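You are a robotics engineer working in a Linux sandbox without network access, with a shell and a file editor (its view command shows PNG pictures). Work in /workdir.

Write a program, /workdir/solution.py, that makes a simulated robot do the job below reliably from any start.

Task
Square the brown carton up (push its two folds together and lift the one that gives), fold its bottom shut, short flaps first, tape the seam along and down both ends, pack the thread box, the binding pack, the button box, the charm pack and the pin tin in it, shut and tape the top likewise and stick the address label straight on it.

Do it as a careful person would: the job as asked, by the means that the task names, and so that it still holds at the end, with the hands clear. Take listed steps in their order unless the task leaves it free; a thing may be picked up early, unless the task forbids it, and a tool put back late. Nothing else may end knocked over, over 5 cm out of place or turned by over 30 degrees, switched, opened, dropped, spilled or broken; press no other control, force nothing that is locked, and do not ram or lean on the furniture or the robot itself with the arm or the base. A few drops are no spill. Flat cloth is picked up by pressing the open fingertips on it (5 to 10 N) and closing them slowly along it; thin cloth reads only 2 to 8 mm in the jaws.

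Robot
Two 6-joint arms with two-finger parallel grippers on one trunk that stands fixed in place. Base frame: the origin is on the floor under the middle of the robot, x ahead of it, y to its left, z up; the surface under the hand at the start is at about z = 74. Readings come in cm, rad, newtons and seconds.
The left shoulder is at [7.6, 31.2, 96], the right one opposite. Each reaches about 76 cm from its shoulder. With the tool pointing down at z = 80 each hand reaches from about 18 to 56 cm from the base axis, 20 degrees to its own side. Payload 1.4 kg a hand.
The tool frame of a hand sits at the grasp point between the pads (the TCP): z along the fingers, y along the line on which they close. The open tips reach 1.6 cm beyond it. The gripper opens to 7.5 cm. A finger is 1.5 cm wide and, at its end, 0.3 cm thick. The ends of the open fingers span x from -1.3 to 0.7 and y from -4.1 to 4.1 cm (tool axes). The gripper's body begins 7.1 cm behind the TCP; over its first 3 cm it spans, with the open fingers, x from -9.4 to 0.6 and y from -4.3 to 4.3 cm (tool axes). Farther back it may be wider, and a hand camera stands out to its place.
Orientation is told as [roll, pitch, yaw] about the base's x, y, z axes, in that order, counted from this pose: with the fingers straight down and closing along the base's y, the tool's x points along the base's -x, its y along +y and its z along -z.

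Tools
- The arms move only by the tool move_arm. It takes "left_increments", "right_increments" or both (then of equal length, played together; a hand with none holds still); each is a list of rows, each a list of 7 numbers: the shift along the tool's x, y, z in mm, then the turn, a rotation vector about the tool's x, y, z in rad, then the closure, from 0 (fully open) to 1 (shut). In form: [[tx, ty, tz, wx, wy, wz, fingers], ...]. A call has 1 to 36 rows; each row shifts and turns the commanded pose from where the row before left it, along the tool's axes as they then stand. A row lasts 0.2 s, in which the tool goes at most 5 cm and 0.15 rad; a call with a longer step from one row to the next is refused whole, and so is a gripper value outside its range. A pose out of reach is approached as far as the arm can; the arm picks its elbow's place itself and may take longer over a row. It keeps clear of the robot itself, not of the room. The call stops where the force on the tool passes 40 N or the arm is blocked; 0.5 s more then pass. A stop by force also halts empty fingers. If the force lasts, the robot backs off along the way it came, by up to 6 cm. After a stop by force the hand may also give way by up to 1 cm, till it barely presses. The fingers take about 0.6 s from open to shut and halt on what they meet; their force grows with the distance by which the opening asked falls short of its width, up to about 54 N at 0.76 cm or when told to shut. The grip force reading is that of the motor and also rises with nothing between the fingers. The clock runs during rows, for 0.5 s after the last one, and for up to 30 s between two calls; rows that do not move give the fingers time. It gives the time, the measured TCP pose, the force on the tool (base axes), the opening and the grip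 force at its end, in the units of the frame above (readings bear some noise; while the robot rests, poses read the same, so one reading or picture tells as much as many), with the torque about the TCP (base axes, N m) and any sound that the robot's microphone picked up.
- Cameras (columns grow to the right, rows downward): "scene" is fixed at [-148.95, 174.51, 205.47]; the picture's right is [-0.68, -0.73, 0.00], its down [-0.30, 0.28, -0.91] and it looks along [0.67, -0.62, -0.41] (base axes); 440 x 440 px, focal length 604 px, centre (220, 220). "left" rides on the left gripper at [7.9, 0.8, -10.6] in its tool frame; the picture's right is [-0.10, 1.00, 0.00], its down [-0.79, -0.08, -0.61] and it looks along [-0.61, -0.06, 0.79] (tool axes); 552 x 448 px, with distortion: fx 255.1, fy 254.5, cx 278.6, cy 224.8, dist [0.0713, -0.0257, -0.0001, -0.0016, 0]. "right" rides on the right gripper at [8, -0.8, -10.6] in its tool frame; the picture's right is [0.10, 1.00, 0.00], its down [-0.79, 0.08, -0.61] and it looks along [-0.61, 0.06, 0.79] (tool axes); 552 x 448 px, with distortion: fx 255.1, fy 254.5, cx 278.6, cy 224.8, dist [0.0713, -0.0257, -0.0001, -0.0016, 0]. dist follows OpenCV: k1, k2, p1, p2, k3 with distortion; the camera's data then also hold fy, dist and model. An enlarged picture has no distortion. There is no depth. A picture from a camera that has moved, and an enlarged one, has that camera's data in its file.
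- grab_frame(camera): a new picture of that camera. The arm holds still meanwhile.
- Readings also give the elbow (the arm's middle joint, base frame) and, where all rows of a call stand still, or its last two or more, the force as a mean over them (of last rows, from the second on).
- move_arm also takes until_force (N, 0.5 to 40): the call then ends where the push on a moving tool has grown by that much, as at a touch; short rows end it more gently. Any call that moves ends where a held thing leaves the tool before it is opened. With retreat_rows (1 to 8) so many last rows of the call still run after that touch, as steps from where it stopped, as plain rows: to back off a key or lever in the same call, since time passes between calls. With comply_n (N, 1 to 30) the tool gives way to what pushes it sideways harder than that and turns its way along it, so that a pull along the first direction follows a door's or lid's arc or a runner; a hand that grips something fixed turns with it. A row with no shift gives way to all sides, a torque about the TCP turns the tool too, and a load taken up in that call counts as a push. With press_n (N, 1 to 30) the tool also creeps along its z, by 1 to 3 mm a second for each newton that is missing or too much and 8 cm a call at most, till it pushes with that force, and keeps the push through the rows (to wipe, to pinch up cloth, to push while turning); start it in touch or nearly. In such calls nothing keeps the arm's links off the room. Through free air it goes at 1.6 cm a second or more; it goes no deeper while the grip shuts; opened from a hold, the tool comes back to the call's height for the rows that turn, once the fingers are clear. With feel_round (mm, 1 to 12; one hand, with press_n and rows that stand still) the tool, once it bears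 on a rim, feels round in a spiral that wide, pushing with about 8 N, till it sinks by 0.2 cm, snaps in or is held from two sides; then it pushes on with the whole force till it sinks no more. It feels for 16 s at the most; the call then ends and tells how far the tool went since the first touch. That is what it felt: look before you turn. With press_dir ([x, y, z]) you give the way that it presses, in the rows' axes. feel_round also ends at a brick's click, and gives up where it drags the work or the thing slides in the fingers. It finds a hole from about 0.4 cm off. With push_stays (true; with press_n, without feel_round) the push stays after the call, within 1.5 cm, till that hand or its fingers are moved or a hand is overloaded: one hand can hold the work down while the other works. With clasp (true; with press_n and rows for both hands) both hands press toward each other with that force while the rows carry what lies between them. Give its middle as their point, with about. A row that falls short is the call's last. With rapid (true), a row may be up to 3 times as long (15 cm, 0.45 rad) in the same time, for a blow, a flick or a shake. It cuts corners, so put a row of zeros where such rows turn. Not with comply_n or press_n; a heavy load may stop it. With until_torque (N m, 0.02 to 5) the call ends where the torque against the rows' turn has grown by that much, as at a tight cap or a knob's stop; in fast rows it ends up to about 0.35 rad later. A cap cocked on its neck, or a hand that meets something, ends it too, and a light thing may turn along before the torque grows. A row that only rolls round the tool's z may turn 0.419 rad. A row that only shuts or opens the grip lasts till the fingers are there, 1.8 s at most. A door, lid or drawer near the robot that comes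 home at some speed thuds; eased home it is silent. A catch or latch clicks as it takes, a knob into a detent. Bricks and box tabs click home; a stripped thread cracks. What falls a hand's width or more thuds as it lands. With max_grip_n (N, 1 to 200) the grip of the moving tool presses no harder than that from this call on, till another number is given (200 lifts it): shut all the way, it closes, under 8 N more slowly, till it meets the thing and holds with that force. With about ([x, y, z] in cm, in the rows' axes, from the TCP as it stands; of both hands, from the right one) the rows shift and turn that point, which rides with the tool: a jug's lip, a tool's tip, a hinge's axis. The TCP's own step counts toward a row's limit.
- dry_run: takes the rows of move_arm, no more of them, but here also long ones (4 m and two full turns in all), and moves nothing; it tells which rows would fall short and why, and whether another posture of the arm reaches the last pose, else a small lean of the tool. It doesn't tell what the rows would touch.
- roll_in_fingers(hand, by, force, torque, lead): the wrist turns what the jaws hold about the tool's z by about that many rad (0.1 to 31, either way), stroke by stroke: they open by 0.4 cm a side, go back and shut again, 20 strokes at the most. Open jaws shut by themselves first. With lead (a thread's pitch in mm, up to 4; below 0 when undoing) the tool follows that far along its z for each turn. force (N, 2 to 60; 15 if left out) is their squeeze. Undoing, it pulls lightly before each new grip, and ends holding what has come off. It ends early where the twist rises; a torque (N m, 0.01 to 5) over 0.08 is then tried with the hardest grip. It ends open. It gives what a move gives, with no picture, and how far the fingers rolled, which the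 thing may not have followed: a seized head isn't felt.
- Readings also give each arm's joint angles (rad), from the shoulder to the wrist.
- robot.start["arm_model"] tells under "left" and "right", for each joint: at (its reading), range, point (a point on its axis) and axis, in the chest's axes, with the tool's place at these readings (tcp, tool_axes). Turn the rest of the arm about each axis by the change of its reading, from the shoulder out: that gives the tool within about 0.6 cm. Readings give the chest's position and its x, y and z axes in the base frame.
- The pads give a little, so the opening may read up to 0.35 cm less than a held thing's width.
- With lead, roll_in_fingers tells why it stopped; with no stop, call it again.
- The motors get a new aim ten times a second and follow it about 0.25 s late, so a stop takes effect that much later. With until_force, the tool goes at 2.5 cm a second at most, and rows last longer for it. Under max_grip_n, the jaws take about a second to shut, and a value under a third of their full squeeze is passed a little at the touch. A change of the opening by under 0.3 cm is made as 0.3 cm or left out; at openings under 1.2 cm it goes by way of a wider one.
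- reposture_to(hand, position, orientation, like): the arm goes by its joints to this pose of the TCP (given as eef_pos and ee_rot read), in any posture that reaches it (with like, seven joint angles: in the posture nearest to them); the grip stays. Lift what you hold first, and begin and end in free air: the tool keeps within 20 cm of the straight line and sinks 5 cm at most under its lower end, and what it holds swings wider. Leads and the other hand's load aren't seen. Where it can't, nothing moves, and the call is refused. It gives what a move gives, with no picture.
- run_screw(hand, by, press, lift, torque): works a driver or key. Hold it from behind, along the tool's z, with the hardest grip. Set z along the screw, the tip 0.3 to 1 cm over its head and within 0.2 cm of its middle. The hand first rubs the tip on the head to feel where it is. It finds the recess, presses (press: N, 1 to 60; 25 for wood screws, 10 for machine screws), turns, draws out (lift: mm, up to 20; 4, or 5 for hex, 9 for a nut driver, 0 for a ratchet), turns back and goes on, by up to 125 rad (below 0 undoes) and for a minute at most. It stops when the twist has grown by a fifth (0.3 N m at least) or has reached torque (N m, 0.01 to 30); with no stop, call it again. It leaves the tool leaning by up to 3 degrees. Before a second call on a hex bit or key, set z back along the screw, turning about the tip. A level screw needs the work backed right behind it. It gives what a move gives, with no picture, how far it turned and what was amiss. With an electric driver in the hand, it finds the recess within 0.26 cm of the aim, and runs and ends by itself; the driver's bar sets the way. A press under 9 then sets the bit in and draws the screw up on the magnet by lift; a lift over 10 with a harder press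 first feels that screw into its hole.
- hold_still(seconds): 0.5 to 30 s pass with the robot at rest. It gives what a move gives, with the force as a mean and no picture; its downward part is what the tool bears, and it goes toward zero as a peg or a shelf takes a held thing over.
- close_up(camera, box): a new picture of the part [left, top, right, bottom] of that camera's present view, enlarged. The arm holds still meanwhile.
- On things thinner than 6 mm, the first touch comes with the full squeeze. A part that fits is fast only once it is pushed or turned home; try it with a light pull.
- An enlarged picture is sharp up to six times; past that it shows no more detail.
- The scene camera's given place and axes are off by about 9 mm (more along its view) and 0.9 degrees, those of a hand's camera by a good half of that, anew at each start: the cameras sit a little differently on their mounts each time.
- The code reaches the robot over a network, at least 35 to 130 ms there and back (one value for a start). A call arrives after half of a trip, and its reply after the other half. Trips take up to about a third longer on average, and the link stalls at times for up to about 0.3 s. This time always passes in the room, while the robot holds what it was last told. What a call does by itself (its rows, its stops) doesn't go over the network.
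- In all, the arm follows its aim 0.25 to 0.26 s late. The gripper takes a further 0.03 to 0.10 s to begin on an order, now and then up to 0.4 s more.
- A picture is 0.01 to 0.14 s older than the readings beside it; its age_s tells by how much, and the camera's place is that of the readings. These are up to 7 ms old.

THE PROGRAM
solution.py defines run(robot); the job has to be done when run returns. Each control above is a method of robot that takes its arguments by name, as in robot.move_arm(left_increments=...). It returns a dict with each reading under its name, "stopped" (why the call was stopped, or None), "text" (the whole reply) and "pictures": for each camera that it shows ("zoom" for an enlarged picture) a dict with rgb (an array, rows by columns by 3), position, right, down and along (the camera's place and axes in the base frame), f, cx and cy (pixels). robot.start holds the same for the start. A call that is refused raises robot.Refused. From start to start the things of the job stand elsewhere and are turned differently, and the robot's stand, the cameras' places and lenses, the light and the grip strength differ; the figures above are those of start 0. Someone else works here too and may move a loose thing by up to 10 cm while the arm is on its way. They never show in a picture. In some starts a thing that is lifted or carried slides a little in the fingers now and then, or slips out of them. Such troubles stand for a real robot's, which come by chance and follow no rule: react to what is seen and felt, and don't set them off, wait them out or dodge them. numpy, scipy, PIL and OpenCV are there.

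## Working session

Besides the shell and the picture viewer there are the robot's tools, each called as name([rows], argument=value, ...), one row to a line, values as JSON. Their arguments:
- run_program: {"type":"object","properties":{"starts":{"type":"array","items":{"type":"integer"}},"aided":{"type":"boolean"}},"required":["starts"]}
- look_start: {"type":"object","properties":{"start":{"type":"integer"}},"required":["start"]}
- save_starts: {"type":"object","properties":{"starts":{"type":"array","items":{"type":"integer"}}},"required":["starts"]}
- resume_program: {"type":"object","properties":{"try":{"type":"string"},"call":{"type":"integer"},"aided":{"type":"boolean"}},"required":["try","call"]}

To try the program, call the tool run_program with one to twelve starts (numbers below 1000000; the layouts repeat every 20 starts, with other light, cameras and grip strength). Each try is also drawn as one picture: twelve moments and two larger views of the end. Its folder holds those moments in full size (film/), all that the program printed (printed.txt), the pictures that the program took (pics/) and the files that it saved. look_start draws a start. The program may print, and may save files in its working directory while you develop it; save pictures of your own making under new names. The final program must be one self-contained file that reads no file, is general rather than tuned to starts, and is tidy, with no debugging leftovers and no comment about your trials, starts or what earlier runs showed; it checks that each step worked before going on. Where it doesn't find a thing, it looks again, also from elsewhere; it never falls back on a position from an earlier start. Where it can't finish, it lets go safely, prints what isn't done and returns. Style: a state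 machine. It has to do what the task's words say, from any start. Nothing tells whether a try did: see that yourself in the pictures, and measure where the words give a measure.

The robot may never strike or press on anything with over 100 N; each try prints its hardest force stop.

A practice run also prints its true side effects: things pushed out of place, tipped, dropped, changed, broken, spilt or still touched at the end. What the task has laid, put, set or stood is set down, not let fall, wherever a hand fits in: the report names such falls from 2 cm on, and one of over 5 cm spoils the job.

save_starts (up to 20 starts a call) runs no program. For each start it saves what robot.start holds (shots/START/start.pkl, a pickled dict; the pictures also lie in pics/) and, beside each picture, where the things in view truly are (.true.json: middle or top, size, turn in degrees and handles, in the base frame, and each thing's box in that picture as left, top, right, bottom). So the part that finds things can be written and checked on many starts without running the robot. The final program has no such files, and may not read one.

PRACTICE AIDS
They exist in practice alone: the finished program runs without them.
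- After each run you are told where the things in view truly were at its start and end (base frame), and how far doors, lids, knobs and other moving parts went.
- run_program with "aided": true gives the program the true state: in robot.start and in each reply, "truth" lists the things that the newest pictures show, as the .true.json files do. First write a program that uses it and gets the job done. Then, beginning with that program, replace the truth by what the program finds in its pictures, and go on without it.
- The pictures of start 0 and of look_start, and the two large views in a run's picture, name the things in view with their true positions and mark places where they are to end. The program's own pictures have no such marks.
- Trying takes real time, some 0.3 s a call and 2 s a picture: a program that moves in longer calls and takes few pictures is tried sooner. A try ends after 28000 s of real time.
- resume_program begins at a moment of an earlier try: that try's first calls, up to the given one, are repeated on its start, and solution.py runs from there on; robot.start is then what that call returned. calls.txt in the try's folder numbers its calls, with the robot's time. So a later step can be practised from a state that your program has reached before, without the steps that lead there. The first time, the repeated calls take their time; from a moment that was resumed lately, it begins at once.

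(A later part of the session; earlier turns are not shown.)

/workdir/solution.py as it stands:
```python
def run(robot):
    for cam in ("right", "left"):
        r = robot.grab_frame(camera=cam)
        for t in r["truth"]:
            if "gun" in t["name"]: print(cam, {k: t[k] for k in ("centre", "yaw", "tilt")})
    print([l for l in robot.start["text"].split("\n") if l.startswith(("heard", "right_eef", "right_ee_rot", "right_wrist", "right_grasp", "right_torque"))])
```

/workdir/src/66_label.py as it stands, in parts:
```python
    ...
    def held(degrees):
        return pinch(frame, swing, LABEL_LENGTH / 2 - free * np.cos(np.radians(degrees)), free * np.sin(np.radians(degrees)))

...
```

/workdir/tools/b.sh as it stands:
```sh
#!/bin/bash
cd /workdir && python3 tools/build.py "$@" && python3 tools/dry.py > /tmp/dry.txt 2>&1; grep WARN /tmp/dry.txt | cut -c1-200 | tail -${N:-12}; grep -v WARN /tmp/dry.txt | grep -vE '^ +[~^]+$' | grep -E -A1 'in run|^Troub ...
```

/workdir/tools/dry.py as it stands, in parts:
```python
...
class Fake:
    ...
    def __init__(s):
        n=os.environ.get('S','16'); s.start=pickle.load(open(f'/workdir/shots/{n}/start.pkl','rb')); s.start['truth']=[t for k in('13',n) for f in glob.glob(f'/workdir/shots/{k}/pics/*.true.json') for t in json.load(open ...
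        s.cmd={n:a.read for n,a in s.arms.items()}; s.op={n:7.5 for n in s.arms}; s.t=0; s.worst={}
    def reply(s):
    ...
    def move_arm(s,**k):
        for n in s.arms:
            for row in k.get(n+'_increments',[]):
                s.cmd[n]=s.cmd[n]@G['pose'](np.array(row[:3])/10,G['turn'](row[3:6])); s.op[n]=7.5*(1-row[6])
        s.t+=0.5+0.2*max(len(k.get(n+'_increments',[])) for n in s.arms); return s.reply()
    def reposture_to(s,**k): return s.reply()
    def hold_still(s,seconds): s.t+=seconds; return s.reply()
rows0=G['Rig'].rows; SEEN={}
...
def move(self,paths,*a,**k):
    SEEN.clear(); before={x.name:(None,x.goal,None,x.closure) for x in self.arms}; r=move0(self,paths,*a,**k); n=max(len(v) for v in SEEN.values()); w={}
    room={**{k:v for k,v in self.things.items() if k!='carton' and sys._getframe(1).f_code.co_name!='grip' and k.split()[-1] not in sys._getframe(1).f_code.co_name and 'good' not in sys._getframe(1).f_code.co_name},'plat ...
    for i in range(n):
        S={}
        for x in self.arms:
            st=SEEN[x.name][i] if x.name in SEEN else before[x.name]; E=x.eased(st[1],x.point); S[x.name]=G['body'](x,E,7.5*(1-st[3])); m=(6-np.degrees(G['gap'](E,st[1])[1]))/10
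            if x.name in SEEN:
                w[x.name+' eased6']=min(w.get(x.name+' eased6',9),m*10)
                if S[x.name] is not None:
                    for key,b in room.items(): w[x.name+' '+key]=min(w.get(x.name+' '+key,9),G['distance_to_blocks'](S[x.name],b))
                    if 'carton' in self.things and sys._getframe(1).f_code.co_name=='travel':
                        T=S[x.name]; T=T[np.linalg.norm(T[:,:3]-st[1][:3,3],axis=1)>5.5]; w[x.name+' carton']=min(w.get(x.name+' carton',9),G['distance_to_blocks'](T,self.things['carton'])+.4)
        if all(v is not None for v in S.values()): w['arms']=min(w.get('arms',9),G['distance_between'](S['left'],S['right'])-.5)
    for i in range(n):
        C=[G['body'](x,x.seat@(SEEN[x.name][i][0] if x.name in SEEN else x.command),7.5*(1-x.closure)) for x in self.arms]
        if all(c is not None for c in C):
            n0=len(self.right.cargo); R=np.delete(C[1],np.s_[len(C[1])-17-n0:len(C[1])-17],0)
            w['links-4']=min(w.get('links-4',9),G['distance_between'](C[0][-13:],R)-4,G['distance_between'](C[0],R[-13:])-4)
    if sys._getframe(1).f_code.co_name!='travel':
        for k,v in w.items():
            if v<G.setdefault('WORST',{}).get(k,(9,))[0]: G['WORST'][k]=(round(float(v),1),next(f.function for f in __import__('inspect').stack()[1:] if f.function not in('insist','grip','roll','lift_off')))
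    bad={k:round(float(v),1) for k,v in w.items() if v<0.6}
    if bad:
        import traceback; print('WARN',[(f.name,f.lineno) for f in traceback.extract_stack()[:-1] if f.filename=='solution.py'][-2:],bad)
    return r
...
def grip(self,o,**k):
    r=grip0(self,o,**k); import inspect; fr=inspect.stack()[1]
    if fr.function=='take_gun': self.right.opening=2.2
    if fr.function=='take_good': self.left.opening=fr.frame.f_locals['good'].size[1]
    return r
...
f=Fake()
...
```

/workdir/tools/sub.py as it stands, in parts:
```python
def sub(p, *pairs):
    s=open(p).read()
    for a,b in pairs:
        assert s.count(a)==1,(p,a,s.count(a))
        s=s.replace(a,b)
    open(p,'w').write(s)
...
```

```bash
cd /workdir && cat exp/dev.py exp/truth.py exp/e34.py; cat tools/sum.sh; cat tools/sub.py
```

```text
# ======== dev helpers
import builtins, pickle, os, time
np.set_printoptions(precision=2, suppress=True, linewidth=220)
STATES = "recover park_gun inspect align square stand move_carton fold_short fold_long tape turn_over pack stick_label return_gun".split()
DRY = globals().get('DRY', False); DEV = {'shot': 0, 'truth': {}, 'rig': None}
def fmt(a):
    if isinstance(a, (float, np.floating)): return '%.2f' % a
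    if isinstance(a, (tuple, list, np.ndarray)) and len(a) and all(isinstance(x, (int, float, np.number)) for x in a): return '(' + ' '.join('%.4g' % round(float(x), 2) for x in a) + ')'
    return str(a)
def note(*a):
    r = DEV['rig'] and DEV['rig'].robot
    with open('log.txt', 'a') as f: builtins.print(*(['%d' % r.n] if r else []), *map(fmt, a), file=f)
def print(*a): note('PRINT', *a); builtins.print(*a)
class Spy:
    def __init__(s, robot): s._r = robot; s.start = robot.start; s.Refused = robot.Refused; s.n = 0; s.last = robot.start
    def __getattr__(s, name):
        f = getattr(s._r, name)
        def call(**k):
            s.n += 1; r = f(**k)
            if r.get('stopped'): note('   STOPPED', r['stopped'], '|', ' / '.join(l for l in r['text'].split('\n') if not l.startswith(('left_', 'right_', 'chest', 'time')))[:600])
            if r.get('truth') and r.get('pictures'): s.truth = {t['name']: t for t in r['truth']}; DEV['truth'].update(s.truth)
            if 'time_s' in r: s.last = r
            for line in r['text'].split('\n'):
                if line != 'heard: rip' and any(w in line for w in ('sound', 'heard', 'short', 'stopped', 'left the', 'slid', 'reach')): note('   !', line[:250])
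            return r
        return call
_rig_init = Rig.__init__
def rig_init(self, robot):
    _rig_init(self, Spy(robot)); DEV['rig'] = self; DEV['scene'] = robot.start['pictures']['scene']
    DEV['truth'].update({t['name']: t for t in robot.start.get('truth') or []})
Rig.__init__ = rig_init
_look = Rig.look
def look(self, arm):
    if DRY: return None
    self.robot.truth = {}; v = _look(self, arm); v.truth = self.robot.truth; v.call = self.robot.n; v.tool = arm.now(); return v
Rig.look = look
def keep(kind, views, **more):
    if DRY: return
    os.makedirs('k', exist_ok=True); out = []
    for v in views:
        d = {k: x for k, x in v.__dict__.items() if k not in ('arm', 'rgb') and not k.startswith('_') and k not in ('tones', 'clear')}; d['side'] = v.arm.side; d['png'] = cv2.imencode('.png', v.rgb)[1]; out.append(d)
    pickle.dump(dict(views=out, **more), open('k/%03d_%s.pkl' % (DEV['rig'].robot.n, kind), 'wb'))
def shot(tag, centre=(42, -9, 84), size=24):
    if DRY: return
    v = View(DEV['scene']); c = np.array(centre, float); uv = v.project(c); h = min(220, max(37, v.focal[0] * size / np.linalg.norm(c - v.eye))); uv = np.clip(uv, h, 440 - h)
    r = DEV['rig'].robot.close_up(camera='scene', box=[int(uv[0] - h), int(uv[1] - h), int(uv[0] + h), int(uv[1] + h)])
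    os.makedirs('s', exist_ok=True); cv2.imwrite('s/%03d_%s.png' % (DEV['rig'].robot.n, tag), r['pictures']['zoom']['rgb'][..., ::-1])
def seen(views):
    T = {}
    for v in views: T.update(getattr(v, 'truth', None) or {})
    return T
def true_carton(T, guess):
    """(Carton, residual) that fits the truth's plates, in the symmetry nearest to the guess"""
    P = {n[13:] or 'front wall': t for n, t in T.items() if n.startswith('brown carton') and 'inside' not in n}
    if len(P) < 3: return None, 99
    best = None; wall = next((t['now'] if 'back' not in n else 180 - t['now'] for n, t in P.items() if n.endswith('wall') and 'now' in t), 90 - abs(guess.shear))
    for names, sign in ((('left', 'right', 'front', 'back'), 1), (('right', 'left', 'back', 'front'), 1), (('right', 'left', 'front', 'back'), -1), (('left', 'right', 'back', 'front'), -1)):
        ends = ('bottom', 'top')[::sign]; fl = [[P.get('%s %s flap' % (n, e), {}).get('now', g) for n, g in zip(names, gs)] for e, gs in zip(ends, (guess.flaps, guess.under))]
        keys = ['%s wall' % n for n in names] + ['%s %s flap' % (n, e) for e in ends for n in names]; idx = [i for i, k in enumerate(keys) if k in P]; C = np.array([P[keys[i]]['centre'] for i in idx])
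        for lying in (guess.lying, not guess.lying):
            make = lambda p: Carton(p, lying, sign * (90 - wall), *fl)
            B = np.array([b[0][:3, 3] for b in make((0, 0, 0)).blocks()])[idx]; b, c = B - B.mean(0), C - C.mean(0)
            a = np.degrees(np.arctan2(np.sum(b[:, 0] * c[:, 1] - b[:, 1] * c[:, 0]), np.sum(b[:, :2] * c[:, :2]))); t = C.mean(0) - about(Z, a) @ B.mean(0)
            res = np.abs(B @ about(Z, a).T + (t[0], t[1], 0) - C).max(); a = guess.place[2] + wrap(a - guess.place[2])
            cost = res + abs(a - guess.place[2]) / 100 + np.abs(np.array(fl[1]) - guess.under).max() / 100
            if best is None or cost < best[0]: best = (cost, make((t[0], t[1], a)), res)
    return best[1], best[2]
def tell(c): return '%s %s sh %.0f fl %s un %s' % ('lying' if c.lying else 'stands', fmt(c.place), c.shear, fmt(c.flaps.round()), fmt(c.under.round()))
def true_flat(t, guess, turns=1, offset=0):
    a = t['yaw'] + offset
    if guess is not None: a = heading(guess) + wrap(a - heading(guess), 360 / turns)
    return flat_pose(*t['centre'], a)
_travel = Rig.travel
def travel_dev(self, arm, way, speed):
    t0 = time.process_time(); ok = _travel(self, arm, way, speed); dt = time.process_time() - t0
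    if not ok:
        def parts(tool):
            tool = arm.eased(tool, way.point); S = body(arm, tool, arm.opening)
            if S is None: return 'unreachable'
            o = self.other(arm); B = body(o, o.eased(o.goal, o.point), o.opening)
            D = {k: round(float(distance_to_blocks(S, b)), 1) for k, b in {**self.things, 'room': FURNITURE}.items()}
            return {k: d for k, d in D.items() if d < 3}, B is not None and round(float(distance_between(S, B)), 1)
        note('   no way', arm.name, '%.1fs' % dt, 'from', parts(arm.goal), 'to', parts(way.tool))
    return ok
Rig.travel = travel_dev
def checkpoint(job):
    rig = job.rig; st = dict(arms=[a.__dict__ for a in rig.arms], things={k: [tuple(b) for b in v] for k, v in rig.things.items()}, mat=rig.calibration.mat, scene=DEV['scene'] | {'rgb': np.zeros((440, 440, 3), np.uint8)}, n=rig.robot.n, truth=DEV['truth'], off=DEV.get('off'),
        job={k: (v.__dict__ if isinstance(v, Carton) else [GOODS.index(g) for g in v] if k == 'goods' else v) for k, v in job.__dict__.items() if k not in ('rig', 'surveyed')})
    os.makedirs('cp', exist_ok=True); data = pickle.dumps(st); assert b'__main__' not in data; open('cp/%d.pkl' % rig.robot.n, 'wb').write(data)
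def resume(robot):
    import base64, zlib
    st = pickle.loads(zlib.decompress(base64.b64decode(STATE))); rig = Rig.__new__(Rig); rig.robot = Spy(robot); rig.robot.n = st['n']; DEV.update(truth=st['truth'], off=st['off'], rig=rig, scene=st['scene'])
    rig.left, rig.right = rig.arms = Arm.__new__(Arm), Arm.__new__(Arm)
    for a, d in zip(rig.arms, st['arms']): a.__dict__.update(d)
    rig.calibration = Calibration(rig.arms); rig.calibration.mat = st['mat']; rig.calibration.settled = True; rig.things = {k: [Block(*b) for b in v] for k, v in st['things'].items()}; rig.random = np.random.default_rng(0)
    if DRY: robot.cmd = {a.name: a.command for a in rig.arms}; robot.op = {a.name: a.opening for a in rig.arms}
    job = Job.__new__(Job); job.__dict__.update(st['job']); job.rig = rig; DEV['job'] = job; job.goods = [GOODS[i] for i in job.goods]
    for k, v in st['job'].items():
        if isinstance(v, dict) and 'lying' in v: c = Carton.__new__(Carton); c.__dict__.update(v); setattr(job, k, c)
    return job
def wrap_state(name):
    f = getattr(Job, name)
    def state(self):
        if name != 'survey': checkpoint(self)
        return f(self)
    state.__name__ = name; setattr(Job, name, state)
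for _n in STATES: wrap_state(_n)
_settle = Calibration.settle
def settle(self, views):
    keep('survey', views, arms=[a.__dict__ for a in self.arms], mat=self.mat); ok = _settle(self, views)
    note('settle', ok, ''.join('-' if v.grid is None else 'x' if np.abs(self.miss(v) / self.NOISE).max() > 4 else 'o' for v in views)); return ok
Calibration.settle = settle
_run = run
def run(robot):
    try: _run(robot)
    except Exception:
        import traceback; note(traceback.format_exc()); builtins.print('Error:', traceback.format_exc()[-300:])
TRUE = {'tape gun': 'red tape gun'}
DEV['off'] = np.zeros(3)
_fit_carton = fit_carton
def fit_carton(sight, guess, reach, turn_by):
    if DRY: return (guess.but(place=DEV.get('place', guess.place)) if len(sight) > 2 else guess), (99, 1.0)
    c, q = _fit_carton(sight, guess, reach, turn_by); t, res = true_carton(seen(sight.views), guess)
    keep('carton', sight.views, guess=guess.__dict__, true=t and t.__dict__, res=res, found=c.__dict__)
    if t and len(sight.views) > 6: DEV['off'] = np.r_[(c.place - t.place)[:2], 0]; note('frame off', DEV['off'])
    note('carton', tell(c), 'q', q, *(('| err', c.place - t.place - DEV['off'], 'sh %.0f' % (c.shear - t.shear), (c.flaps - t.flaps).round(), 'res', res) if t else ()))
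    return c, q
if DRY: Sight = lambda views, *a: views
_find = Thing.find
def find(self, views, centre=(0, 0), reach=np.inf, screens=(), ground=0.0):
    name = TRUE.get(self.name, self.name)
    if DRY: return true_flat(DEV['truth'][name], None, 1, 90 * (self is LABEL)) if len(views) > 2 else DEV['job'].places[self.name]
    global note; keepnote = note; said = []; note = lambda *a: said.extend(a)
    try: f = _find(self, views, centre, reach, screens, ground)
    finally: note = keepnote
    t = seen(views).get(name); e = None if f is None or not t else np.r_[f[:3, 3] - t['centre'] - DEV['off'], wrap(heading(f) - t['yaw'] - 90 * (self is LABEL), 360 / self.turns) * (self.turns < 9)]
    odd = f is None or e is None or np.abs(e / (.35, .35, .2, 2.5)).max() > 1
    if len(views) < 6 and (odd or self in (GUN, LABEL)): keep('find', views, name=self.name, centre=centre, reach=reach, ground=ground)
    if odd or self in (GUN, LABEL): note(*said, 'NONE' if f is None else '', 'err', e, *(('true', t['centre'], t['yaw'], 'tilt', t['tilt']) if odd and t else ()))
    return f
Thing.find = find
_init = Job.__init__
def init(self, robot): _init(self, robot); DEV['job'] = self
Job.__init__ = init
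def spy_on(tag, arm, name, own):
    """look and log where a held thing is in the hand"""
    if DRY: return
    v = DEV['rig'].look(arm); t = v.truth.get(name); keep(tag, [v], name=name, own=own)
    if t: F = arm.now() @ own; note('   held', tag, name, 'off', F[:3, :3].T @ (np.array(t['centre']) + DEV['off'] - F[:3, 3]), 'tilt', t['tilt'], 'yaw', wrap(t['yaw'] - heading(F), 90), arm.opening)
_take_good = take_good
def take_good(rig, good, tool): _take_good(rig, good, tool); spy_on('lifted', rig.left, good.name, inverse(good.grip()))
_put_good = put_good
def put_good(rig, good, carton):
    go0 = rig.go
    def go(*a, **k): go0(*a, **k); spy_on('entry', rig.left, good.name, inverse(good.grip()))
    rig.go = go
    try: _put_good(rig, good, carton)
    finally: del rig.go
    if DRY: return
    v = rig.look(rig.left); keep('inside', [v], carton=carton.__dict__, name=good.name); c, res = true_carton(v.truth, carton); K = (c if res < 1 else carton).frame
    note('   inside', *[g.name.split()[0] + fmt(np.r_[apply(inverse(K), t['centre']), wrap(t['yaw'] - heading(K), 180), t['tilt']].round(1)) for g in GOODS for t in [v.truth.get(g.name)] if t and t['centre'][1] < 4], 'moved', K[:3, 3] + DEV['off'] - carton.frame[:3, 3])
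_lay_gun = lay_gun
def lay_gun(rig, frame):
    go0 = rig.go
    def go(*a, **k): go0(*a, **k); spy_on('gundown', rig.right, 'red tape gun', inverse(rig.right.grip))
    rig.go = go
    try: _lay_gun(rig, frame)
    finally: del rig.go
if DRY: Taping.sight_gun = lambda self, guess: np.array(eval(os.environ.get('SLID', '0,0,0,0,0'))) * hasattr(self, 'seen')
_press_label = press_label
def press_label(rig, frame):
    _press_label(rig, frame)
    if DRY: return
    shot('label', frame[:3, 3], 16); t = DEV['truth']['address label']; note('   label', apply(inverse(frame), t['centre'] + DEV['off']), wrap(t['yaw'] + 90 - heading(frame)), t['foot_top_z'])
def run(robot):
    job=resume(robot); job.part=BOTTOM
    try: job.tape(); job.inspect()
    except Trouble as t: note(t)
#!/bin/bash
# summary of runs: sum.sh 063
for D in /workdir/runs/$1_start*; do echo "== ${D##*_}: $(grep settle $D/log.txt | awk '{printf "%s ",$4}') $(grep STATE $D/log.txt | grep -v inspect | awk '{printf "%s ",$5}' | sed 's/fold_//g; s/_carton//g; s/_gun//g; s/stick_//; s/survey park //; s/pack pack pack pack pack/PACK5/')"
grep -E 'Trouble|STOPPED|short by|no way|Traceback|Not done| label \(' $D/log.txt | cut -c1-${W:-200}; done
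def sub(p, *pairs):
    s=open(p).read()
    for a,b in pairs:
        assert s.count(a)==1,(p,a,s.count(a))
        s=s.replace(a,b)
    open(p,'w').write(s)
def swap(p, a, b, new):
    s=open(p).read(); i=s.index(a); j=s.index(b,i) if b else len(s); open(p,'w').write(s[:i]+new+s[j:])
```

```bash
cd /workdir && cat src/60_fold.py
```

```text
# ---------------------------------------------------------------- handling the carton

FLAT_PLACE = (39.5, -17.0, 90.0)    # x, y and heading where it is squared up,
LYING_PLACE = (39.8, -8.5, 90.0)    # where it lies on its side,
SHORTS_PLACE = (43.4, -9.2, 145.5)  # where the short flaps of its bottom are in reach,
TAPING_PLACE = (43.9, -8.7, 149.0)  # where the other flaps are folded and taped,
PACKING_PLACE = (42.8, -7.2, 150.0)  # where it is packed
LABEL_PLACE = (42.0, -4.5, 170.0)   # and where it gets its label
CARTON_WEIGHT = 1.3
MAT_FRICTION = 0.4


def lean_axes(frame, along=0.0, across=0.0, yaw=0.0):
    """Fingers down, with the wrist leant toward the frame's x by along and toward its y by across."""
    return frame[:3, :3] @ about(X, -across) @ about(Y, along) @ about(Z, yaw) @ DOWN


def touch(frame, point, axes, force=(0, 0, 0), opening=None):
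    """A waypoint with the fingertips at a point of a frame, pushing with a force in its axes."""
    return Way(tool_at(apply(frame, point), axes, FINGERTIP), opening, frame[:3, :3] @ force)


def together(steps):
    return {arm: [step[arm] for step in steps] for arm in steps[0]}


def lift_off(rig, arms, offset=(0, 0, 3)):
    """Ends the hands' push and lifts them."""
    rig.move({arm: [Way(arm.goal), shifted(arm.goal, offset)] for arm in arms}, speed=6)


def drag(rig, carton, place):
    """Slides the carton over the mat under two fingertips; it is flat, or its long flaps are bent inward."""
    spread, aside, top = (10.5, 0.0, TABLE + 1.0) if carton.lying else (7.5, -3.2, carton.frame[2, 3] + LID)
    press, clear = (9.0, 3.0) if min(carton.flaps) > 80 or carton.lying else (12.0, 7.0)
    others = FURNITURE[1:] + [b for name, blocks in rig.things.items() if name != "carton" for b in blocks]
    rim = outline(carton.but(place=(0, 0, 0)).blocks()[4:])[::3]

    def path(detour):
        """It moves aside by the detour, turns there, and moves back."""
        shift = np.r_[detour, 0]
        corners = [carton.place, mix(carton.place, place, 0.05) + shift, mix(carton.place, place, 0.95) + shift, place]
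        return [carton.place] + [mix(a, b, share) for a, b in zip(corners, corners[1:]) for count in
                                 [1 + int((np.hypot(*(b - a)[:2]) + np.radians(abs(b - a)[2]) * spread) / 2.5)]
                                 for share in np.arange(1, count + 1) / count]

    def merit(detour):
        points = np.vstack([apply(flat_pose(*at[:2], 0, at[2]), rim) for at in path(detour)[1:-1]])
        return min(distance_to_blocks(np.c_[points, np.zeros(len(points))], others), 1.5) - 0.05 * np.hypot(*detour)

    def tips(at):
        return {arm: apply(flat_pose(*at[:2], top, at[2]), (arm.side * spread, arm.side * aside, 0)) for arm in rig.arms}

    def hands(at, rise, force, toward=None):
        ways = {}
        for arm, point in tips(at).items():
            pull = 0 if toward is None else MAT_FRICTION * force * unit(point - tips(toward)[arm] + 1e-6)
            axes = hand_axes(-15 * arm.side, 12, -15 * arm.side)
            ways[arm] = touch(np.eye(4), point + rise * Z, axes, pull - force * Z, 0)
        return ways

    detour = max(product(np.arange(-4.5, 2, 1.5), np.arange(-4.5, 5, 1.5)), key=merit)
    note("drag", detour, merit(detour))
    places = path(detour)
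    rig.go(hands(places[0], clear, 0))
    rig.move(together([hands(places[0], clear - 3, 0), hands(places[0], 0, press)]), speed=4)
    rig.insist([hands(at, 0, press, before) for before, at in zip(places, places[1:])], most=3, speed=5, level=True)
    rig.move(together([hands(place, 0, press), hands(place, clear - 3, 0), hands(place, clear, 0)]), speed=5)
    return carton.but(place=place)


def square_up(rig, carton):
    """Pushes the two folds together, lifts the one that gives, and bends it past square so that it stays."""
    left, right = rig.arms
    side = WIDTH - 2 * CARD
    wall = carton.blocks()[2].frame
    frame = flat_pose(*wall[:2, 3], TABLE, carton.place[2] - 90)
    stop, hinge = np.array([0, 11.7, 0.2]), np.array([0, -11.7, 0.4])
    tip, left_axes = (-0.1, 0, TIP), frame[:3, :3] @ hand_axes(0, 0, -45)

    def at(degrees, force, roll=0, steep=None, bite=1.0, back=0.0):
        fold = hinge + (side - 0.1) * about(X, -degrees) @ -Y
        line = unit(fold - stop)
        press = line if steep is None else about(X, -steep) @ -Y
        axes = frame[:3, :3] @ hand_axes(0, min(0.27 * degrees, -roll, 33), roll)
        point = (-0.1, 0, TIP - bite)
        return {left: Way(tool_at(apply(frame, stop + back * Y), left_axes, tip), 0,
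                          frame[:3, :3] @ (line * (1, 1, 0) * force - 2 * Z * (force > 0)), tip),
                right: Way(tool_at(apply(frame, fold + back * press), axes, point), 0,
                           frame[:3, :3] @ (-press * force), point)}

    opened = 90 - carton.shear
    lifting = [(30, 9, 0), (45, 6, -10), (60, 5, -20), (75, 4, -30), (90, 4, -40)]
    if opened < 15:
        start = at(0, 0, bite=0.2, back=1.3)
    else:
        start = at(opened, 0, np.interp(opened, (30, 90), (0, -40)), back=1.5)
    rig.go({arm: Way(shifted(way.tool, 5 * Z), 0) for arm, way in start.items()})
    rig.move(start, speed=8)
    if opened < 15:
        breaking = ((2, 3), (5, 16), (8, 20), (12, 18), (20, 13))
        rig.move(together([at(degrees, force, bite=0.5) for degrees, force in breaking]), speed=4, spin=10)
    rig.move(together([at(*step) for step in lifting if step[0] > opened] + [at(97, 6, -45, 70)]), speed=6, spin=20)
    rig.move({left: [shifted(left.goal, (0, 5, 6)), shifted(left.goal, (0, 22, 16))]})
    rig.move({right: [at(*step, 80)[right] for step in ((105, 6, -45), (120, 5, -40), (135, 4, -35))]}, speed=6, spin=20)
    rig.wait(6)
    rig.move({right: [at(degrees, force, -40, 80)[right] for degrees, force in ((120, 1), (100, 0), (85, 0))]},
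             speed=6, spin=20)
    rig.move({right: shifted(right.goal, (0, -5, 6))})
    return carton.but(place=(*wall[:2, 3], carton.place[2]), shear=0.0)


def stand_up(rig, carton, place):
    """Pinches the upper long flap of the lying carton and stands it on its far end."""
    hand = rig.left
    standing = carton.but(place=place, lying=False)
    offset = inverse(carton.frame) @ carton.blocks()[7].frame
    grip = pose(apply(offset, (0, 2, 0)) + 3 * X, lean_axes(np.eye(4), 55, 0, 180))
    edge = carton.frame @ pose((0, WIDTH / 2, -carton.depth))

    def tipped(degrees):
        return edge @ pose(axes=about(X, degrees)) @ inverse(edge) @ carton.frame

    def rising(degrees):
        return pose((tipped(degrees) @ grip)[:3, 3], (tipped(22) @ grip)[:3, :3])

    def carrying(share, lift):
        frame = between(tipped(22), standing.frame, share)
        frame[2, 3] = TABLE + carton.depth * abs(frame[2, 2]) + WIDTH / 2 * abs(frame[2, 1]) + lift
        return frame @ grip

    rig.go({hand: Way(rising(0) @ pose((0, 0, -5.5)), 4), rig.right: rest_pose(rig.right)})
    rig.move({hand: rising(0)}, speed=6)
    rig.move({hand: [Way(rising(degrees), opening) for degrees, opening in ((0, 2.4), (8, 1.9), (16, 1.3), (22, 1.2))]},
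             speed=6)
    rig.grip({hand: 0})
    note("flap", hand.opening)
    hand.load = (CARTON_WEIGHT, apply(inverse(grip), (0, 0, 0)))
    rig.move({hand: [carrying(0, 1.5)] + [carrying(share, 2) for share in (0.25, 0.5, 0.75, 1)]}, speed=8, spin=22, rest=2)
    rig.move({hand: carrying(1, 0)}, speed=3)
    hand.load = None
    rig.grip({hand: 3.5})
    back = carrying(1, 0) @ pose((0, 0, -5.5))
    rig.move({hand: [back, shifted(back @ pose((0, 0, -1)), 4 * Z)]})
    return standing


def shift(rig, carton, place):
    """Pinches a long flap of the standing carton and slides it to another place."""
    moved = carton.but(place=place)
    motion = moved.frame @ inverse(carton.frame)
    back = pose((0, 0, -5.5))

    def room(option):
        arm, tool = option
        tools = tool, tool @ back, motion @ tool, motion @ tool @ back
        reach = min(arm.solve(at)[1] for at in tools)
        return min(10 * reach, *(rig.clearance(arm, at, 3.5, skip=("carton",), alone=True) for at in tools), 3)

    grips = [(arm, flap @ pose((np.sign(lean) * 2, 2, 0), lean_axes(pose(axes=about(X, -90)), lean, 0, yaw)))
             for arm in rig.arms for flap, _, _ in carton.blocks()[7:5:-1] for lean in (35, -35, 50, -50, 15, -15)
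             for yaw in (0, 180)]
    hand, tool = max(grips, key=room)
    note("shift", hand.name, room((hand, tool)), tool[:3, 3], tool[:3, 2])
    rig.go({hand: Way(tool @ back, 3.5), rig.other(hand): rest_pose(rig.other(hand))})
    rig.move({hand: tool}, speed=6)
    rig.grip({hand: 0}, max_grip_n=200)
    rig.insist([{hand: Way(motion @ tool)}], most=3, within=0.3, level=True, speed=4, spin=12)
    rig.grip({hand: 3.5})
    rig.move({hand: motion @ tool @ back})
    return moved


def clasp(rig, frame, force, across, clear=0.0, along=(30, 22)):
    """Waypoints with the two hands' tips against the end walls, at the origin of a frame."""
    return {arm: touch(frame, (arm.side * (LENGTH / 2 + clear), 0, 0), lean_axes(frame, lean * arm.side, tilt, -90),
                       (-arm.side * force, 0, 0), 0) for arm, lean, tilt in zip(rig.arms, along, across)}


def lay_over(rig, carton):
    """Lifts the carton off its open flaps by its end walls, lets it swing, and lays it on its side."""
    radius, foot, force = WIDTH / 2 + 5, 13.9, 8.0
    start = carton.frame @ pose((0, 5, 0.8))
    end = flat_pose(41.5, -8.5, TABLE + radius, 90)

    def rolled(degrees):
        cos, sin = np.cos(np.radians(degrees)), np.sin(np.radians(degrees))
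        return end @ pose((0, radius * sin + foot * (1 - cos), radius * (cos - 1) + foot * sin + 0.2))

    high = rolled(22)
    high[2, 3] = TABLE + 20.5
    midway = between(start, high, 0.5)
    midway[2, 3] = TABLE + 20.3

    def lead(steps, **options):
        rig.move(together([clasp(rig, *step) for step in steps]), **options)

    rig.go(clasp(rig, start, 0, (30, 42), 2.5))
    lead([(start, 0, (30, 42)), (start, force, (30, 42))], speed=5)
    lead([(shifted(start, 3 * Z), force, (30, 42)), (midway, force, (25, 30))], speed=7, spin=20, rest=2)
    lead([(high, force, (10, 10)), (high, force, (-12, -12))], speed=7, spin=20, rest=2)
    lead([(rolled(25), force, (-12, -12)), (rolled(12), force, (-12, -12)), (rolled(0), 0.8 * force, (-10, -10))], speed=4)
    lead([(end, 0, (-10, -10)), (end, 0, (-5, -5), 2.5)], speed=4)
    return Carton(LYING_PLACE, True, under=SHUT)


# ---------------------------------------------------------------- folding flaps

SHORT_STAGES = (0, 55, 92, 142)    # degrees of a short flap, for which the next three hold
SHORT_LEVER, SHORT_OFFSET = (6.5, 6.3, 5.3, 4.1), (3.0, 3.2, 3.8, 4.7)
SHORT_LEAN = {"left": ((38, -5, -91), (21, -1, -92), (16, -1, -93), (15, -2, -92)),
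              "right": ((-10, 25, -55), (-10, 17, -87), (-4, 3, -86), (0, -2, -89))}
LONG_STEPS = ((0, 6.8), (8, 6.8), (18, 6.8), (30, 6.8), (45, 6.7), (60, 6.6), (75, 6.3), (91, 5.9))  # degrees, lever
LONG_LEAN = {"left": ((26, -40, 148), (24, 2, 148)), "right": ((2, 32, -162), (0, 5, -162))}
STOP_LEAN = {"left": (22, -35, 148), "right": (10, 44, 155)}


def flap_point(outward, degrees, lever, off):
    """A point on the outer face of a flap, or so far off it."""
    hinge, half = (SHORT_HINGE, (LENGTH - CARD) / 2) if outward[0] else (LONG_HINGE, (WIDTH - CARD) / 2)
    cos, sin = np.cos(np.radians(degrees)), np.sin(np.radians(degrees))
    return outward * (half - lever * sin + off * cos) + Z * (hinge + lever * cos + off * sin)


def flap_force(outward, degrees, lever):
    """The push that bends a flap's crease."""
    moment = (28.0 if outward[0] else 42.0) * min(1, degrees / 15 + 0.1)
    return -(outward * np.cos(np.radians(degrees)) + Z * np.sin(np.radians(degrees))) * moment / lever


def fold_short_flaps(rig, carton):
    """Bends both short flaps at once, far past level, so that they spring back to level only."""
    def at(degrees, off=0.4, share=1.0):
        ways = {}
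        for arm in rig.arms:
            outward = arm.side * X
            lever, offset, *lean = (np.interp(degrees, SHORT_STAGES, column) for column in
                                    (SHORT_LEVER, SHORT_OFFSET, *zip(*SHORT_LEAN[arm.name])))
            ways[arm] = touch(carton.frame, flap_point(outward, degrees, lever, off) + offset * Y,
                              lean_axes(carton.frame, *lean), share * flap_force(outward, degrees, lever), 0)
        return ways

    rig.go(at(0, 2.5, 0))
    for stretch in ((0, 10, 22), (45, 68), (88, 105), (125, 144, 144)):
        rig.insist([at(degrees) for degrees in stretch], most=3, tries=1, speed=6)
    rig.wait(6)
    rig.move(together([at(115, share=0.4), at(88, share=0), at(80, 3, 0)]), speed=8)
    return carton.but(shear=0.0, flaps=(85, 85, *carton.flaps[2:]))


def fold_long_flap(rig, carton, mover):
    """Bends the long flap on one hand's side down once, while the other hand keeps the carton from sliding."""
    frame, stopper, outward = carton.frame, rig.other(mover), -mover.side * Y
    own, facing = (3, 2) if mover is rig.left else (2, 3)
    stop_height = LONG_HINGE + 3.5 if carton.flaps[facing] < 15 else 4.2

    def pushing(degrees, lever, off=0.4, share=1.0):
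        force = share * flap_force(outward, degrees, lever)
        cos, sin = np.cos(np.radians(degrees)), np.sin(np.radians(degrees))
        rubbing = -0.3 * np.linalg.norm(force) * cos * (Z * cos - outward * sin)
        return touch(frame, flap_point(outward, degrees, lever, off),
                     lean_axes(frame, *mix(*LONG_LEAN[mover.name], degrees / 90)), force + rubbing, 0)

    def stopping(off, force):
        return touch(frame, -outward * (WIDTH / 2 + 0.25 + off) + stop_height * Z,
                     lean_axes(frame, *STOP_LEAN[stopper.name]), force * (outward - 0.2 * Z), 0)

    rig.go({mover: pushing(0, 6.8, 2, 0), stopper: stopping(2, 0)})
    rig.insist([{mover: pushing(*step), stopper: stopping(0, -0.85 * flap_force(outward, *step) @ outward)}
                for step in LONG_STEPS], speed=6)
    rig.wait(3)
    rig.move({stopper: stopping(2, 0), mover: [pushing(70, 6, share=0.3), pushing(50, 6, share=0), pushing(45, 6, 3, 0)]},
             speed=8)
    flaps = carton.flaps.copy()
    flaps[own] = 50
    return carton.but(flaps=flaps)
```

```bash
cd /workdir && sed -i "s/fr.function=='take_gun'/fr.function=='grip_gun'/; s/not in('insist','grip','roll','lift_off')/not in('insist','grip','roll','lay','lift','lift_off')/" tools/dry.py && tools/b.sh exp/truth.py; grep -n STATE runs/065_start21/log.txt | head -40; cat tools/build.py
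```

```text
WARN [('square', 1973), ('square_up', 1260)] {'left pin tin': 0.1}
WARN [('square', 1973), ('square_up', 1261)] {'left pin tin': 0.1}
WARN [('travel_dev', 2136), ('travel', 808)] {'right eased6': -11.8}
WARN [('tape', 1996), ('grip_gun', 1481)] {'right eased6': -12.4}
WARN [('grip_gun', 1482), ('grip', 848)] {'right eased6': -12.4}
WARN [('tape', 1998), ('lift', 853)] {'right eased6': -12.6}
WARN [('recover', 1963), ('back_off', 827)] {'right eased6': -12.6}
WARN [('travel_dev', 2136), ('travel', 808)] {'right eased6': -3.7}
WARN [('tape', 1996), ('grip_gun', 1481)] {'right eased6': -4.4}
WARN [('grip_gun', 1482), ('grip', 848)] {'right eased6': -4.4}
WARN [('tape', 1998), ('lift', 853)] {'right eased6': -4.6}
WARN [('recover', 1963), ('back_off', 827)] {'right eased6': -4.6}
Trouble in tape: the tape gun has slipped out.
Trouble in tape: the tape gun has slipped out.
Trouble in tape: the tape gun has slipped out.
Not done: shut and tape its bottom; pack it; shut and tape its top; stick the label on; put the gun back
dry ok, t=352
1:0 STATE 0 5 survey 1
7:27 STATE 0 5 park_gun 1
14:45 STATE 0 5 inspect 1
16:50 STATE 0 5 align 1
18:63 STATE 0 5 inspect 2
20:69 STATE 0 5 square 1
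21:81 STATE 0 5 inspect 3
23:87 STATE 1 5 stand 1
25:98 STATE 1 5 inspect 1
27:103 STATE 1 5 fold_short 1
28:119 STATE 1 5 inspect 2
30:125 STATE 1 5 move_carton 1
32:134 STATE 1 5 inspect 3
34:139 STATE 1 5 fold_long 1
35:174 STATE 1 5 inspect 4
37:180 STATE 1 5 tape 1
71:237 STATE 2 5 inspect 1
73:243 STATE 2 5 turn_over 1
74:252 STATE 2 5 inspect 2
76:258 STATE 2 5 stand 1
78:269 STATE 2 5 inspect 3
80:274 STATE 2 5 pack 1
88:294 STATE 2 4 pack 1
96:315 STATE 2 3 pack 1
103:333 STATE 2 2 pack 1
109:351 STATE 2 1 pack 1
115:369 STATE 3 0 inspect 1
117:374 STATE 3 0 move_carton 1
119:383 STATE 3 0 inspect 2
121:388 STATE 3 0 fold_short 1
122:404 STATE 3 0 inspect 3
124:410 STATE 3 0 fold_long 1
125:450 STATE 3 0 inspect 4
127:456 STATE 3 0 tape 1
163:513 STATE 4 0 inspect 1
165:519 STATE 4 0 align 1
167:532 STATE 4 0 inspect 2
169:538 STATE 4 0 stick_label 1
173:573 STATE 5 0 inspect 1
175:579 STATE 5 0 return_gun 1
import sys,glob,re,os,base64,zlib
src=''.join(open(f).read() for f in sorted(glob.glob('/workdir/src/*.py')))
extra=sys.argv[1:]
if extra: src+=''.join(open(f).read() for f in ['/workdir/exp/dev.py']+extra)
else: src=re.sub(r'(?m)^ *note\(.*\n','',src)
src=src.rstrip()+'\n'
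if os.environ.get('CP'):
    run,n=os.environ['CP'].split(':'); f=glob.glob(f'/workdir/runs/{run}*/cp/{n}.pkl')[0]
    src+='\nSTATE=%r\n'%base64.b64encode(zlib.compress(open(f,'rb').read()))
compile(src,'solution.py','exec')
open('/workdir/solution.py','w').write(src)
```

```bash
cd /workdir && python3 - <<'E'
exec(open('tools/sub.py').read())
sub('tools/dry.py',
("s.op[n]=7.5*(1-row[6])\n","s.op[n]=7.5*(1-row[6])\n                if s.op[n]>s.held.get(n,0): s.held[n]=0\n                s.op[n]=max(s.op[n],s.held.get(n,0))\n"),
("s.t=0; s.worst={}","s.t=0; s.worst={}; s.held={}"),
("self.right.opening=2.2","self.right.opening=f.held['right']=2.2"),
("self.left.opening=fr.frame","self.left.opening=f.held['left']=fr.frame"))
E
N=30 tools/b.sh exp/truth.py
```

```text
WARN [('square', 1973), ('square_up', 1257)] {'left pin tin': 0.1}
WARN [('square', 1973), ('square_up', 1260)] {'left pin tin': 0.1}
WARN [('square', 1973), ('square_up', 1261)] {'left pin tin': 0.1}
WARN [('press_label', 2233), ('press_label', 1798)] {'left eased6': 0.6}
WARN [('press_label', 1800), ('lift_off', 1187)] {'left eased6': 0.6}
dry ok, t=1050
```

```bash
cd /workdir && for s in 6 -6; do echo "== $s"; SLID=0,0,0,$s,0 N=8 tools/b.sh exp/truth.py; done; CP=065_start21:243 tools/b.sh exp/truth.py exp/e34.py
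```

```text
== 6
WARN [('square', 1973), ('square_up', 1257)] {'left pin tin': 0.1}
WARN [('square', 1973), ('square_up', 1260)] {'left pin tin': 0.1}
WARN [('square', 1973), ('square_up', 1261)] {'left pin tin': 0.1}
WARN [('press_label', 2233), ('press_label', 1798)] {'left eased6': 0.6}
WARN [('press_label', 1800), ('lift_off', 1187)] {'left eased6': 0.6}
dry ok, t=1064
== -6
WARN [('square', 1973), ('square_up', 1257)] {'left pin tin': 0.1}
WARN [('square', 1973), ('square_up', 1260)] {'left pin tin': 0.1}
WARN [('square', 1973), ('square_up', 1261)] {'left pin tin': 0.1}
WARN [('press_label', 2233), ('press_label', 1798)] {'left eased6': 0.6}
WARN [('press_label', 1800), ('lift_off', 1187)] {'left eased6': 0.6}
dry ok, t=1065
dry ok, t=139
```

resume_program(try="065_start21", call=243, aided=true)

```text
start 21: the program ran to its end; ended at 617 s after 83 calls; force stops 0; side effects: none; picture: runs/067_start21/film.png
truly, at the start (base frame, cm): brown carton middle [37.0, -10.2, 74.2], turned -81.0 degrees; thread box middle [56.9, 26.5, 76.1], turned -91.0 degrees; brown carton inside top [32.6, -10.9, 82.3], turned -81.0 degrees; binding pack middle [47.9, 26.6, 75.6], turned -91.0 degrees; button box middle [38.9, 27.8, 75.9], turned -91.0 degrees; charm pack middle [53.7, 15.8, 75.8], turned -91.0 degrees; pin tin middle [41.7, 16.2, 75.7], turned -91.0 degrees; address label middle [62.3, -30.7, 81.5], turned -81.0 degrees; brown carton left bottom flap middle [27.9, -8.0, 74.8], turned to 0.0 degrees (shut 90.0, open 0.0); brown carton left wall middle [36.5, -6.8, 74.8], turned to 2.0 degrees (shut 90.0, open 0.0); brown carton front bottom flap middle [28.0, -11.6, 74.2], turned to 0.0 degrees (shut 90.0, open 0.0); brown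 carton left top flap middle [45.1, -5.5, 74.8], turned to 0.0 degrees (shut 90.0, open 0.0); brown carton front top flap middle [46.1, -8.9, 74.2], turned to 0.0 degrees (shut 90.0, open 0.0); brown carton back bottom flap middle [30.4, -27.4, 75.1], turned to 0.0 degrees (shut 90.0, open 0.0); brown carton back wall middle [39.4, -26.0, 75.1], turned to 178.0 degrees (shut 90.0, open 0.0); brown carton right bottom flap middle [31.3, -30.8, 74.5], turned to -0.0 degrees (shut 90.0, open 0.0)
truly, at the end (base frame, cm): brown carton middle [42.3, -16.0, 87.1], turned -28.0 degrees; thread box middle [56.9, 26.5, 76.1], turned -91.0 degrees; brown carton inside top [46.1, -8.8, 91.6], turned -28.0 degrees; button box middle [38.9, 27.8, 75.9], turned -91.0 degrees; charm pack middle [53.7, 15.8, 75.8], turned -91.0 degrees; pin tin middle [41.7, 16.2, 75.7], turned -91.0 degrees; address label middle [62.3, -30.7, 81.5], turned -81.0 degrees; brown carton left bottom flap middle [39.6, -5.5, 91.7], turned to 91.3 degrees (shut 90.0, open 0.0); brown carton front bottom flap middle [44.2, -12.4, 92.2], turned to 90.3 degrees (shut 90.0, open 0.0); brown carton left wall middle [36.1, -3.4, 87.1], turned to 87.6 degrees (shut 90.0, open 0.0); brown carton back bottom flap middle [48.6, -5.5, 92.2], turned to 90.3 degrees (shut 90.0, open 0.0); brown carton back wall middle [50.5, -1.9, 87.1], turned to 92.4 degrees (shut 90.0, open 0.0); brown carton right bottom flap middle [53.2, -12.4, 91.8], turned to 90.4 degrees (shut 90.0, open 0.0); brown carton left top flap middle [36.1, -3.4, 78.4], turned to 0.0 degrees (shut 90.0, open 0.0); brown carton front top flap middle [42.3, -16.0, 78.0], turned to 0.6 degrees (shut 90.0, open 0.0); brown carton right wall middle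 [56.7, -14.4, 87.1], turned to 87.6 degrees (shut 90.0, open 0.0)
truly, parts that move: brown carton left bottom flap turns from 90 (shut) to 0 (open) degrees: 0 at the start, 0 to 152.3 on the way, 91.3 at the end; brown carton left wall turns from 90 (shut) to 0 (open) degrees: 2 at the start, 2 to 93.8 on the way, 87.6 at the end; brown carton front bottom flap turns from 90 (shut) to 0 (open) degrees: 0 at the start, -2.4 to 90.3 on the way, 90.3 at the end; brown carton left top flap turns from 90 (shut) to 0 (open) degrees: 0 at the start, 0 to 0 on the way, 0 at the end; brown carton front top flap turns from 90 (shut) to 0 (open) degrees: 0 at the start, 0 to 3.2 on the way, 0.6 at the end; brown carton back bottom flap turns from 90 (shut) to 0 (open) degrees: 0 at the start, -2.5 to 90.3 on the way, 90.3 at the end; brown carton back wall turns from 90 (shut) to 0 (open) degrees: 178 at the start, 45 to 178 on the way, 92.4 at the end; brown carton right bottom flap turns from 90 (shut) to 0 (open) degrees: -0 at the start, -0 to 150 on the way, 90.4 at the end
```

```bash
cd /workdir && cut -c1-170 runs/067_start21/log.txt | grep -v '^[0-9]*    slid' | head -70; grep slid runs/067_start21/log.txt | cut -c1-80 | awk 'NR%3==0'; cat tools/lib.py; ls runs/067_start21/k
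```

```text
245    find tape gun (38 -54.84 39.82) 146 0.87 0.91 -0.18  err (0.25 0.05 0 0.82)
249 gun 2.18
253 shut (1.86 -1.16 0.51)
259 roll (-13.05 1.45 96) (-12.6 0.14 1.47) (0.04 -0.39 1.38) 2.18 (83.02 0.1) rip
261 roll (-13.05 2.95 96) (-12.49 0.18 3.03) (0.08 -0.88 1.19) 2.18 (82.7 -0.05) rip
263 roll (-13.05 4.25 96) (-12.31 0.01 4.28) (0.09 -0.92 1.17) 2.18 (82.28 0.32) rip
265 roll (-13.05 4.55 96) (-12.56 0.08 5.25) (0.09 -1.36 0.65) 2.18 (83.32 0.52)
267 roll (-13.05 6.65 95) (-13.12 -0.06 6.6) (0.07 -0.49 0.44) 2.18 (85.1 0.41)
269 roll (-9.8 6.65 92) (-9.84 -0.15 6.89) (0.03 -0.3 0.25) 2.18 (88.21 0.66)
271 roll (-9 6.65 90) (-9.95 -0.07 6.5) (0.44 -0.17 0.25) 2.18 (88.28 0.49) rip
272 roll (-9 6.65 90) (-9.91 -0.07 6.49) (0.82 -0.01 0.51) 2.18 (88.27 0.47) rip
273 roll (-9 6.65 90) (-9.89 0.04 6.47) (1.21 -0.16 0.63) 2.18 (88.33 0.41) rip
275 roll (-7 6.65 88) (-7.31 0.09 6.5) (1.35 -0.45 0.58) 2.18 (87.34 0.34) rip
277 roll (-4.5 6.65 84) (-4.36 0.11 6.48) (1.32 -0.82 0.39) 2.18 (84.29 0.08) rip
283    ! heard: rip, rip
283 roll (-1.5 6.65 76) (-1.06 0.1 6.47) (1.15 -0.42 -0.31) 2.18 (76.94 0.1) rip
285 roll (1.5 6.65 68) (2.12 0.06 6.42) (0.87 -0.87 -0.7) 2.18 (69.48 -0.09) rip
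287    ! heard: rip, rip
287 roll (4.5 6.65 59) (5.03 -0.13 6.38) (0.74 -0.74 -0.67) 2.18 (60.02 0.16) rip
289 roll (7.5 6.65 51) (8.12 -0.11 6.35) (0.44 -0.9 -0.84) 2.18 (52.13 0.39) rip
291 roll (10.3 6.65 45) (10.81 -0.14 6.31) (0.24 -0.92 -0.89) 2.18 (46.08 0.34) rip
296 roll (11 6.65 45) (11.32 -0.02 6.25) (-0.22 -0.85 -0.71) 2.18 (45.84 0.22)
298 roll (13.65 6.45 43) (13.78 -0.03 6) (0.17 -0.17 -0.17) 2.18 (43.26 -0.12)
300 roll (13.75 4.85 41) (13.92 -0.09 4.63) (-0.04 -0.3 -0.27) 2.18 (41.54 0.18)
302 roll (13.45 3.65 40) (13.59 -0.04 3.41) (-0.3 -0.54 -0.42) 2.18 (40.41 0.49)
304 roll (12.85 3.45 40) (13.28 -0.04 3.11) (0.36 0.55 -0.1) 2.18 (40.72 0.38) rip
306 roll (13.05 1.85 40) (12.74 0.69 1) (-1.48 -2.18 -2.62) 2.18 (39.89 -1.19) rip
308 roll (13.05 -0.05 40) (12.75 0.49 -0.79) (-2.72 -3.98 -3.57) 2.18 (39.67 -0.91)
310    ! heard: snap
310 cut 52
313 whole True
316    held gundown red tape gun off (0.17 0.05 0.17) tilt 0 yaw -0.05 2.18
326 carton stands (45.64 -8.71 152) sh 3 fl (90 90 90 90) un (0 0 0 0) q (272 0.89) | err (0.09 0.12 0.03) sh 1 (-1 -0 -0 -0) res 0.08
260    slid (-0.02 -0.04 -0.17 -1.23 0.69) 0.24
266    slid (-0.07 -0.06 -0.21 -1.01 0.3) 0.15
274    slid (-0.02 -0.08 -0.21 -1.05 0.01) 0.15
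284    slid (0.03 -0.03 -0.14 -1.25 0.02) 0.28
290    slid (0.05 -0.05 -0.08 -0.75 0.38) 0.17
299    slid (0.03 -0 -0.15 -0.85 0.25) 0.14
305    slid (0.01 -0.08 -0.13 -0.89 0.41) 0.17
import glob,pickle,sys,os,time,json
for _f in sorted(glob.glob('/workdir/src/*.py')): exec(compile(open(_f).read(),_f,'exec'))
np.set_printoptions(precision=2,suppress=True,linewidth=220)
def start(s): return pickle.load(open(f'/workdir/shots/{s}/start.pkl','rb'))
def loadview(f):
    v=View.__new__(View); v.__dict__.update(pickle.load(open(f,'rb'))); return v
def ortho(v,x0,x1,y0,y1,z,res=30,grid=1):
    xs=np.arange(x0,x1,1/res); ys=np.arange(y1,y0,-1/res); P=np.stack([*np.meshgrid(xs,ys),np.full((len(ys),len(xs)),z)],-1)
    uv=v.project(P).astype(np.float32); im=cv2.remap(v.rgb,uv[...,0],uv[...,1],cv2.INTER_CUBIC)[...,::-1].copy()
    for x in np.arange(np.ceil(x0),x1,grid):
        cv2.putText(im,'%g'%x,(int((x-x0)*res)-8,12),0,.35,(0,255,255))
        for y in np.arange(np.ceil(y0),y1,grid): cv2.circle(im,(int(round((x-x0)*res)),int(round((y1-y)*res))),1,(0,255,255),-1)
    for y in np.arange(np.ceil(y0),y1,grid): cv2.putText(im,'%g'%y,(0,int((y1-y)*res)+4),0,.35,(0,255,255))
    return im
def lastrun(): return max(glob.glob('/workdir/runs/*/'),key=os.path.getmtime)
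def probe(arm,tool,op=0,blocks=()):
    q,m=arm.solve(tool); S=body(arm,tool,op)
    return f'{arm.name[0]} q{q} m{m:.2f}'+('' if S is None else f' furn {distance_to_blocks(S,FURNITURE):.1f}'+''.join(f' {distance_to_blocks(S,b):.1f}' for b in blocks))
def plane(v,F,u0,u1,w0,w1,res=30,axes=(0,1),off=0):
    us=np.arange(u0,u1,1/res); ws=np.arange(w1,w0,-1/res); U,W=np.meshgrid(us,ws); P=np.full(U.shape+(3,),float(off)); P[...,axes[0]]=U; P[...,axes[1]]=W
    uv=v.project(apply(F,P)).astype(np.float32); im=cv2.remap(v.rgb,uv[...,0],uv[...,1],cv2.INTER_CUBIC)[...,::-1].copy()
    for x in np.arange(np.ceil(u0),u1):
        cv2.putText(im,'%g'%x,(int((x-u0)*res)-8,12),0,.35,(0,255,255))
        for y in np.arange(np.ceil(w0),w1): cv2.circle(im,(int(round((x-u0)*res)),int(round((w1-y)*res))),1,(255,255,0),-1)
    for y in np.arange(np.ceil(w0),w1): cv2.putText(im,'%g'%y,(0,int((w1-y)*res)+4),0,.35,(0,255,255))
    return im
def kept(f,arms=None):
    d=pickle.load(open(f,'rb')); out=[]
    for e in d['views']:
        v=View.__new__(View); v.__dict__.update(e); v.rgb=cv2.imdecode(v.png,1)
        if arms:
            v.arm=arms[0 if v.side>0 else 1]
            if hasattr(v.arm,'cal'): v.arm.cal.refresh(v)
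        out.append(v)
    d['views']=out; return d
def arms_of(run):
    st=pickle.load(open(min(glob.glob(run+'/cp/*.pkl'),key=lambda f:int(os.path.basename(f)[:-4])),'rb')); A=[]
    for d in st['arms']: a=Arm.__new__(Arm); a.__dict__.update(d); A.append(a)
    return A,st['mat']

def fresh_survey(run):
    f=sorted(glob.glob(run+'/k/*survey.pkl'))
    if f: d=pickle.load(open(f[-1],'rb')); A=[]; mat=d['mat']; [A.append(Arm.__new__(Arm)) or A[-1].__dict__.update(x) for x in d['arms']]
    else: A,mat=arms_of(run); f=sorted(glob.glob(run+'/k/*carton.pkl'))[:1]
    for a in A: a.adjust(np.zeros(18))
    cal=Calibration(A); cal.mat=np.array([mat[0],0,0]); return A,cal,kept(f[-1],A)['views']
def run_arms(run,fresh=False):
    """arms with a calibration made anew from the survey (cached)"""
    f=run+'/cal.pkl'; A,cal,V=fresh_survey(run)
    if os.path.exists(f) and not fresh:
        E,C,cal.mat=pickle.load(open(f,'rb')); cal.settled=True
        for a,e,c in zip(A,E,C): a.adjust(e); a.mat_colour=c
    else:
        if not cal.settle(V): print('NOT SETTLED',run)
        pickle.dump(([a.errors for a in A],[a.mat_colour for a in A],cal.mat),open(f,'wb'))
    for a in A: a.cal=cal
    return A
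def draw(v,blocks,sc=1,col=(0,0,255)):
    im=cv2.resize(v.rgb[...,::-1],None,fx=sc,fy=sc,interpolation=cv2.INTER_CUBIC); P=contour(v,blocks)[0]
    for p in (v.project(outline(blocks)[P])+.5)*sc: cv2.circle(im,(int(p[0]),int(p[1])),1,col,-1)
    return im
def sheet(ims,cols,f='/workdir/v/a.png'):
    ims=list(ims); ims+=[ims[0]*0]*(-len(ims)%cols); cv2.imwrite(f,np.vstack([np.hstack(ims[i:i+cols]) for i in range(0,len(ims),cols)]))

def carton_of(d): c=Carton.__new__(Carton); c.__dict__.update(d); return c
def tell(c): return '%s %s sh %.0f fl %s'%('L' if c.lying else 'S',c.place.round(1),c.shear,c.flaps.round())

def note(*a): SAID[:]=a
SAID=[]
THINGS={t.name:t for t in (GUN,LABEL,BOARD,*GOODS)}
245_find.pkl
316_gundown.pkl
326_carton.pkl
```

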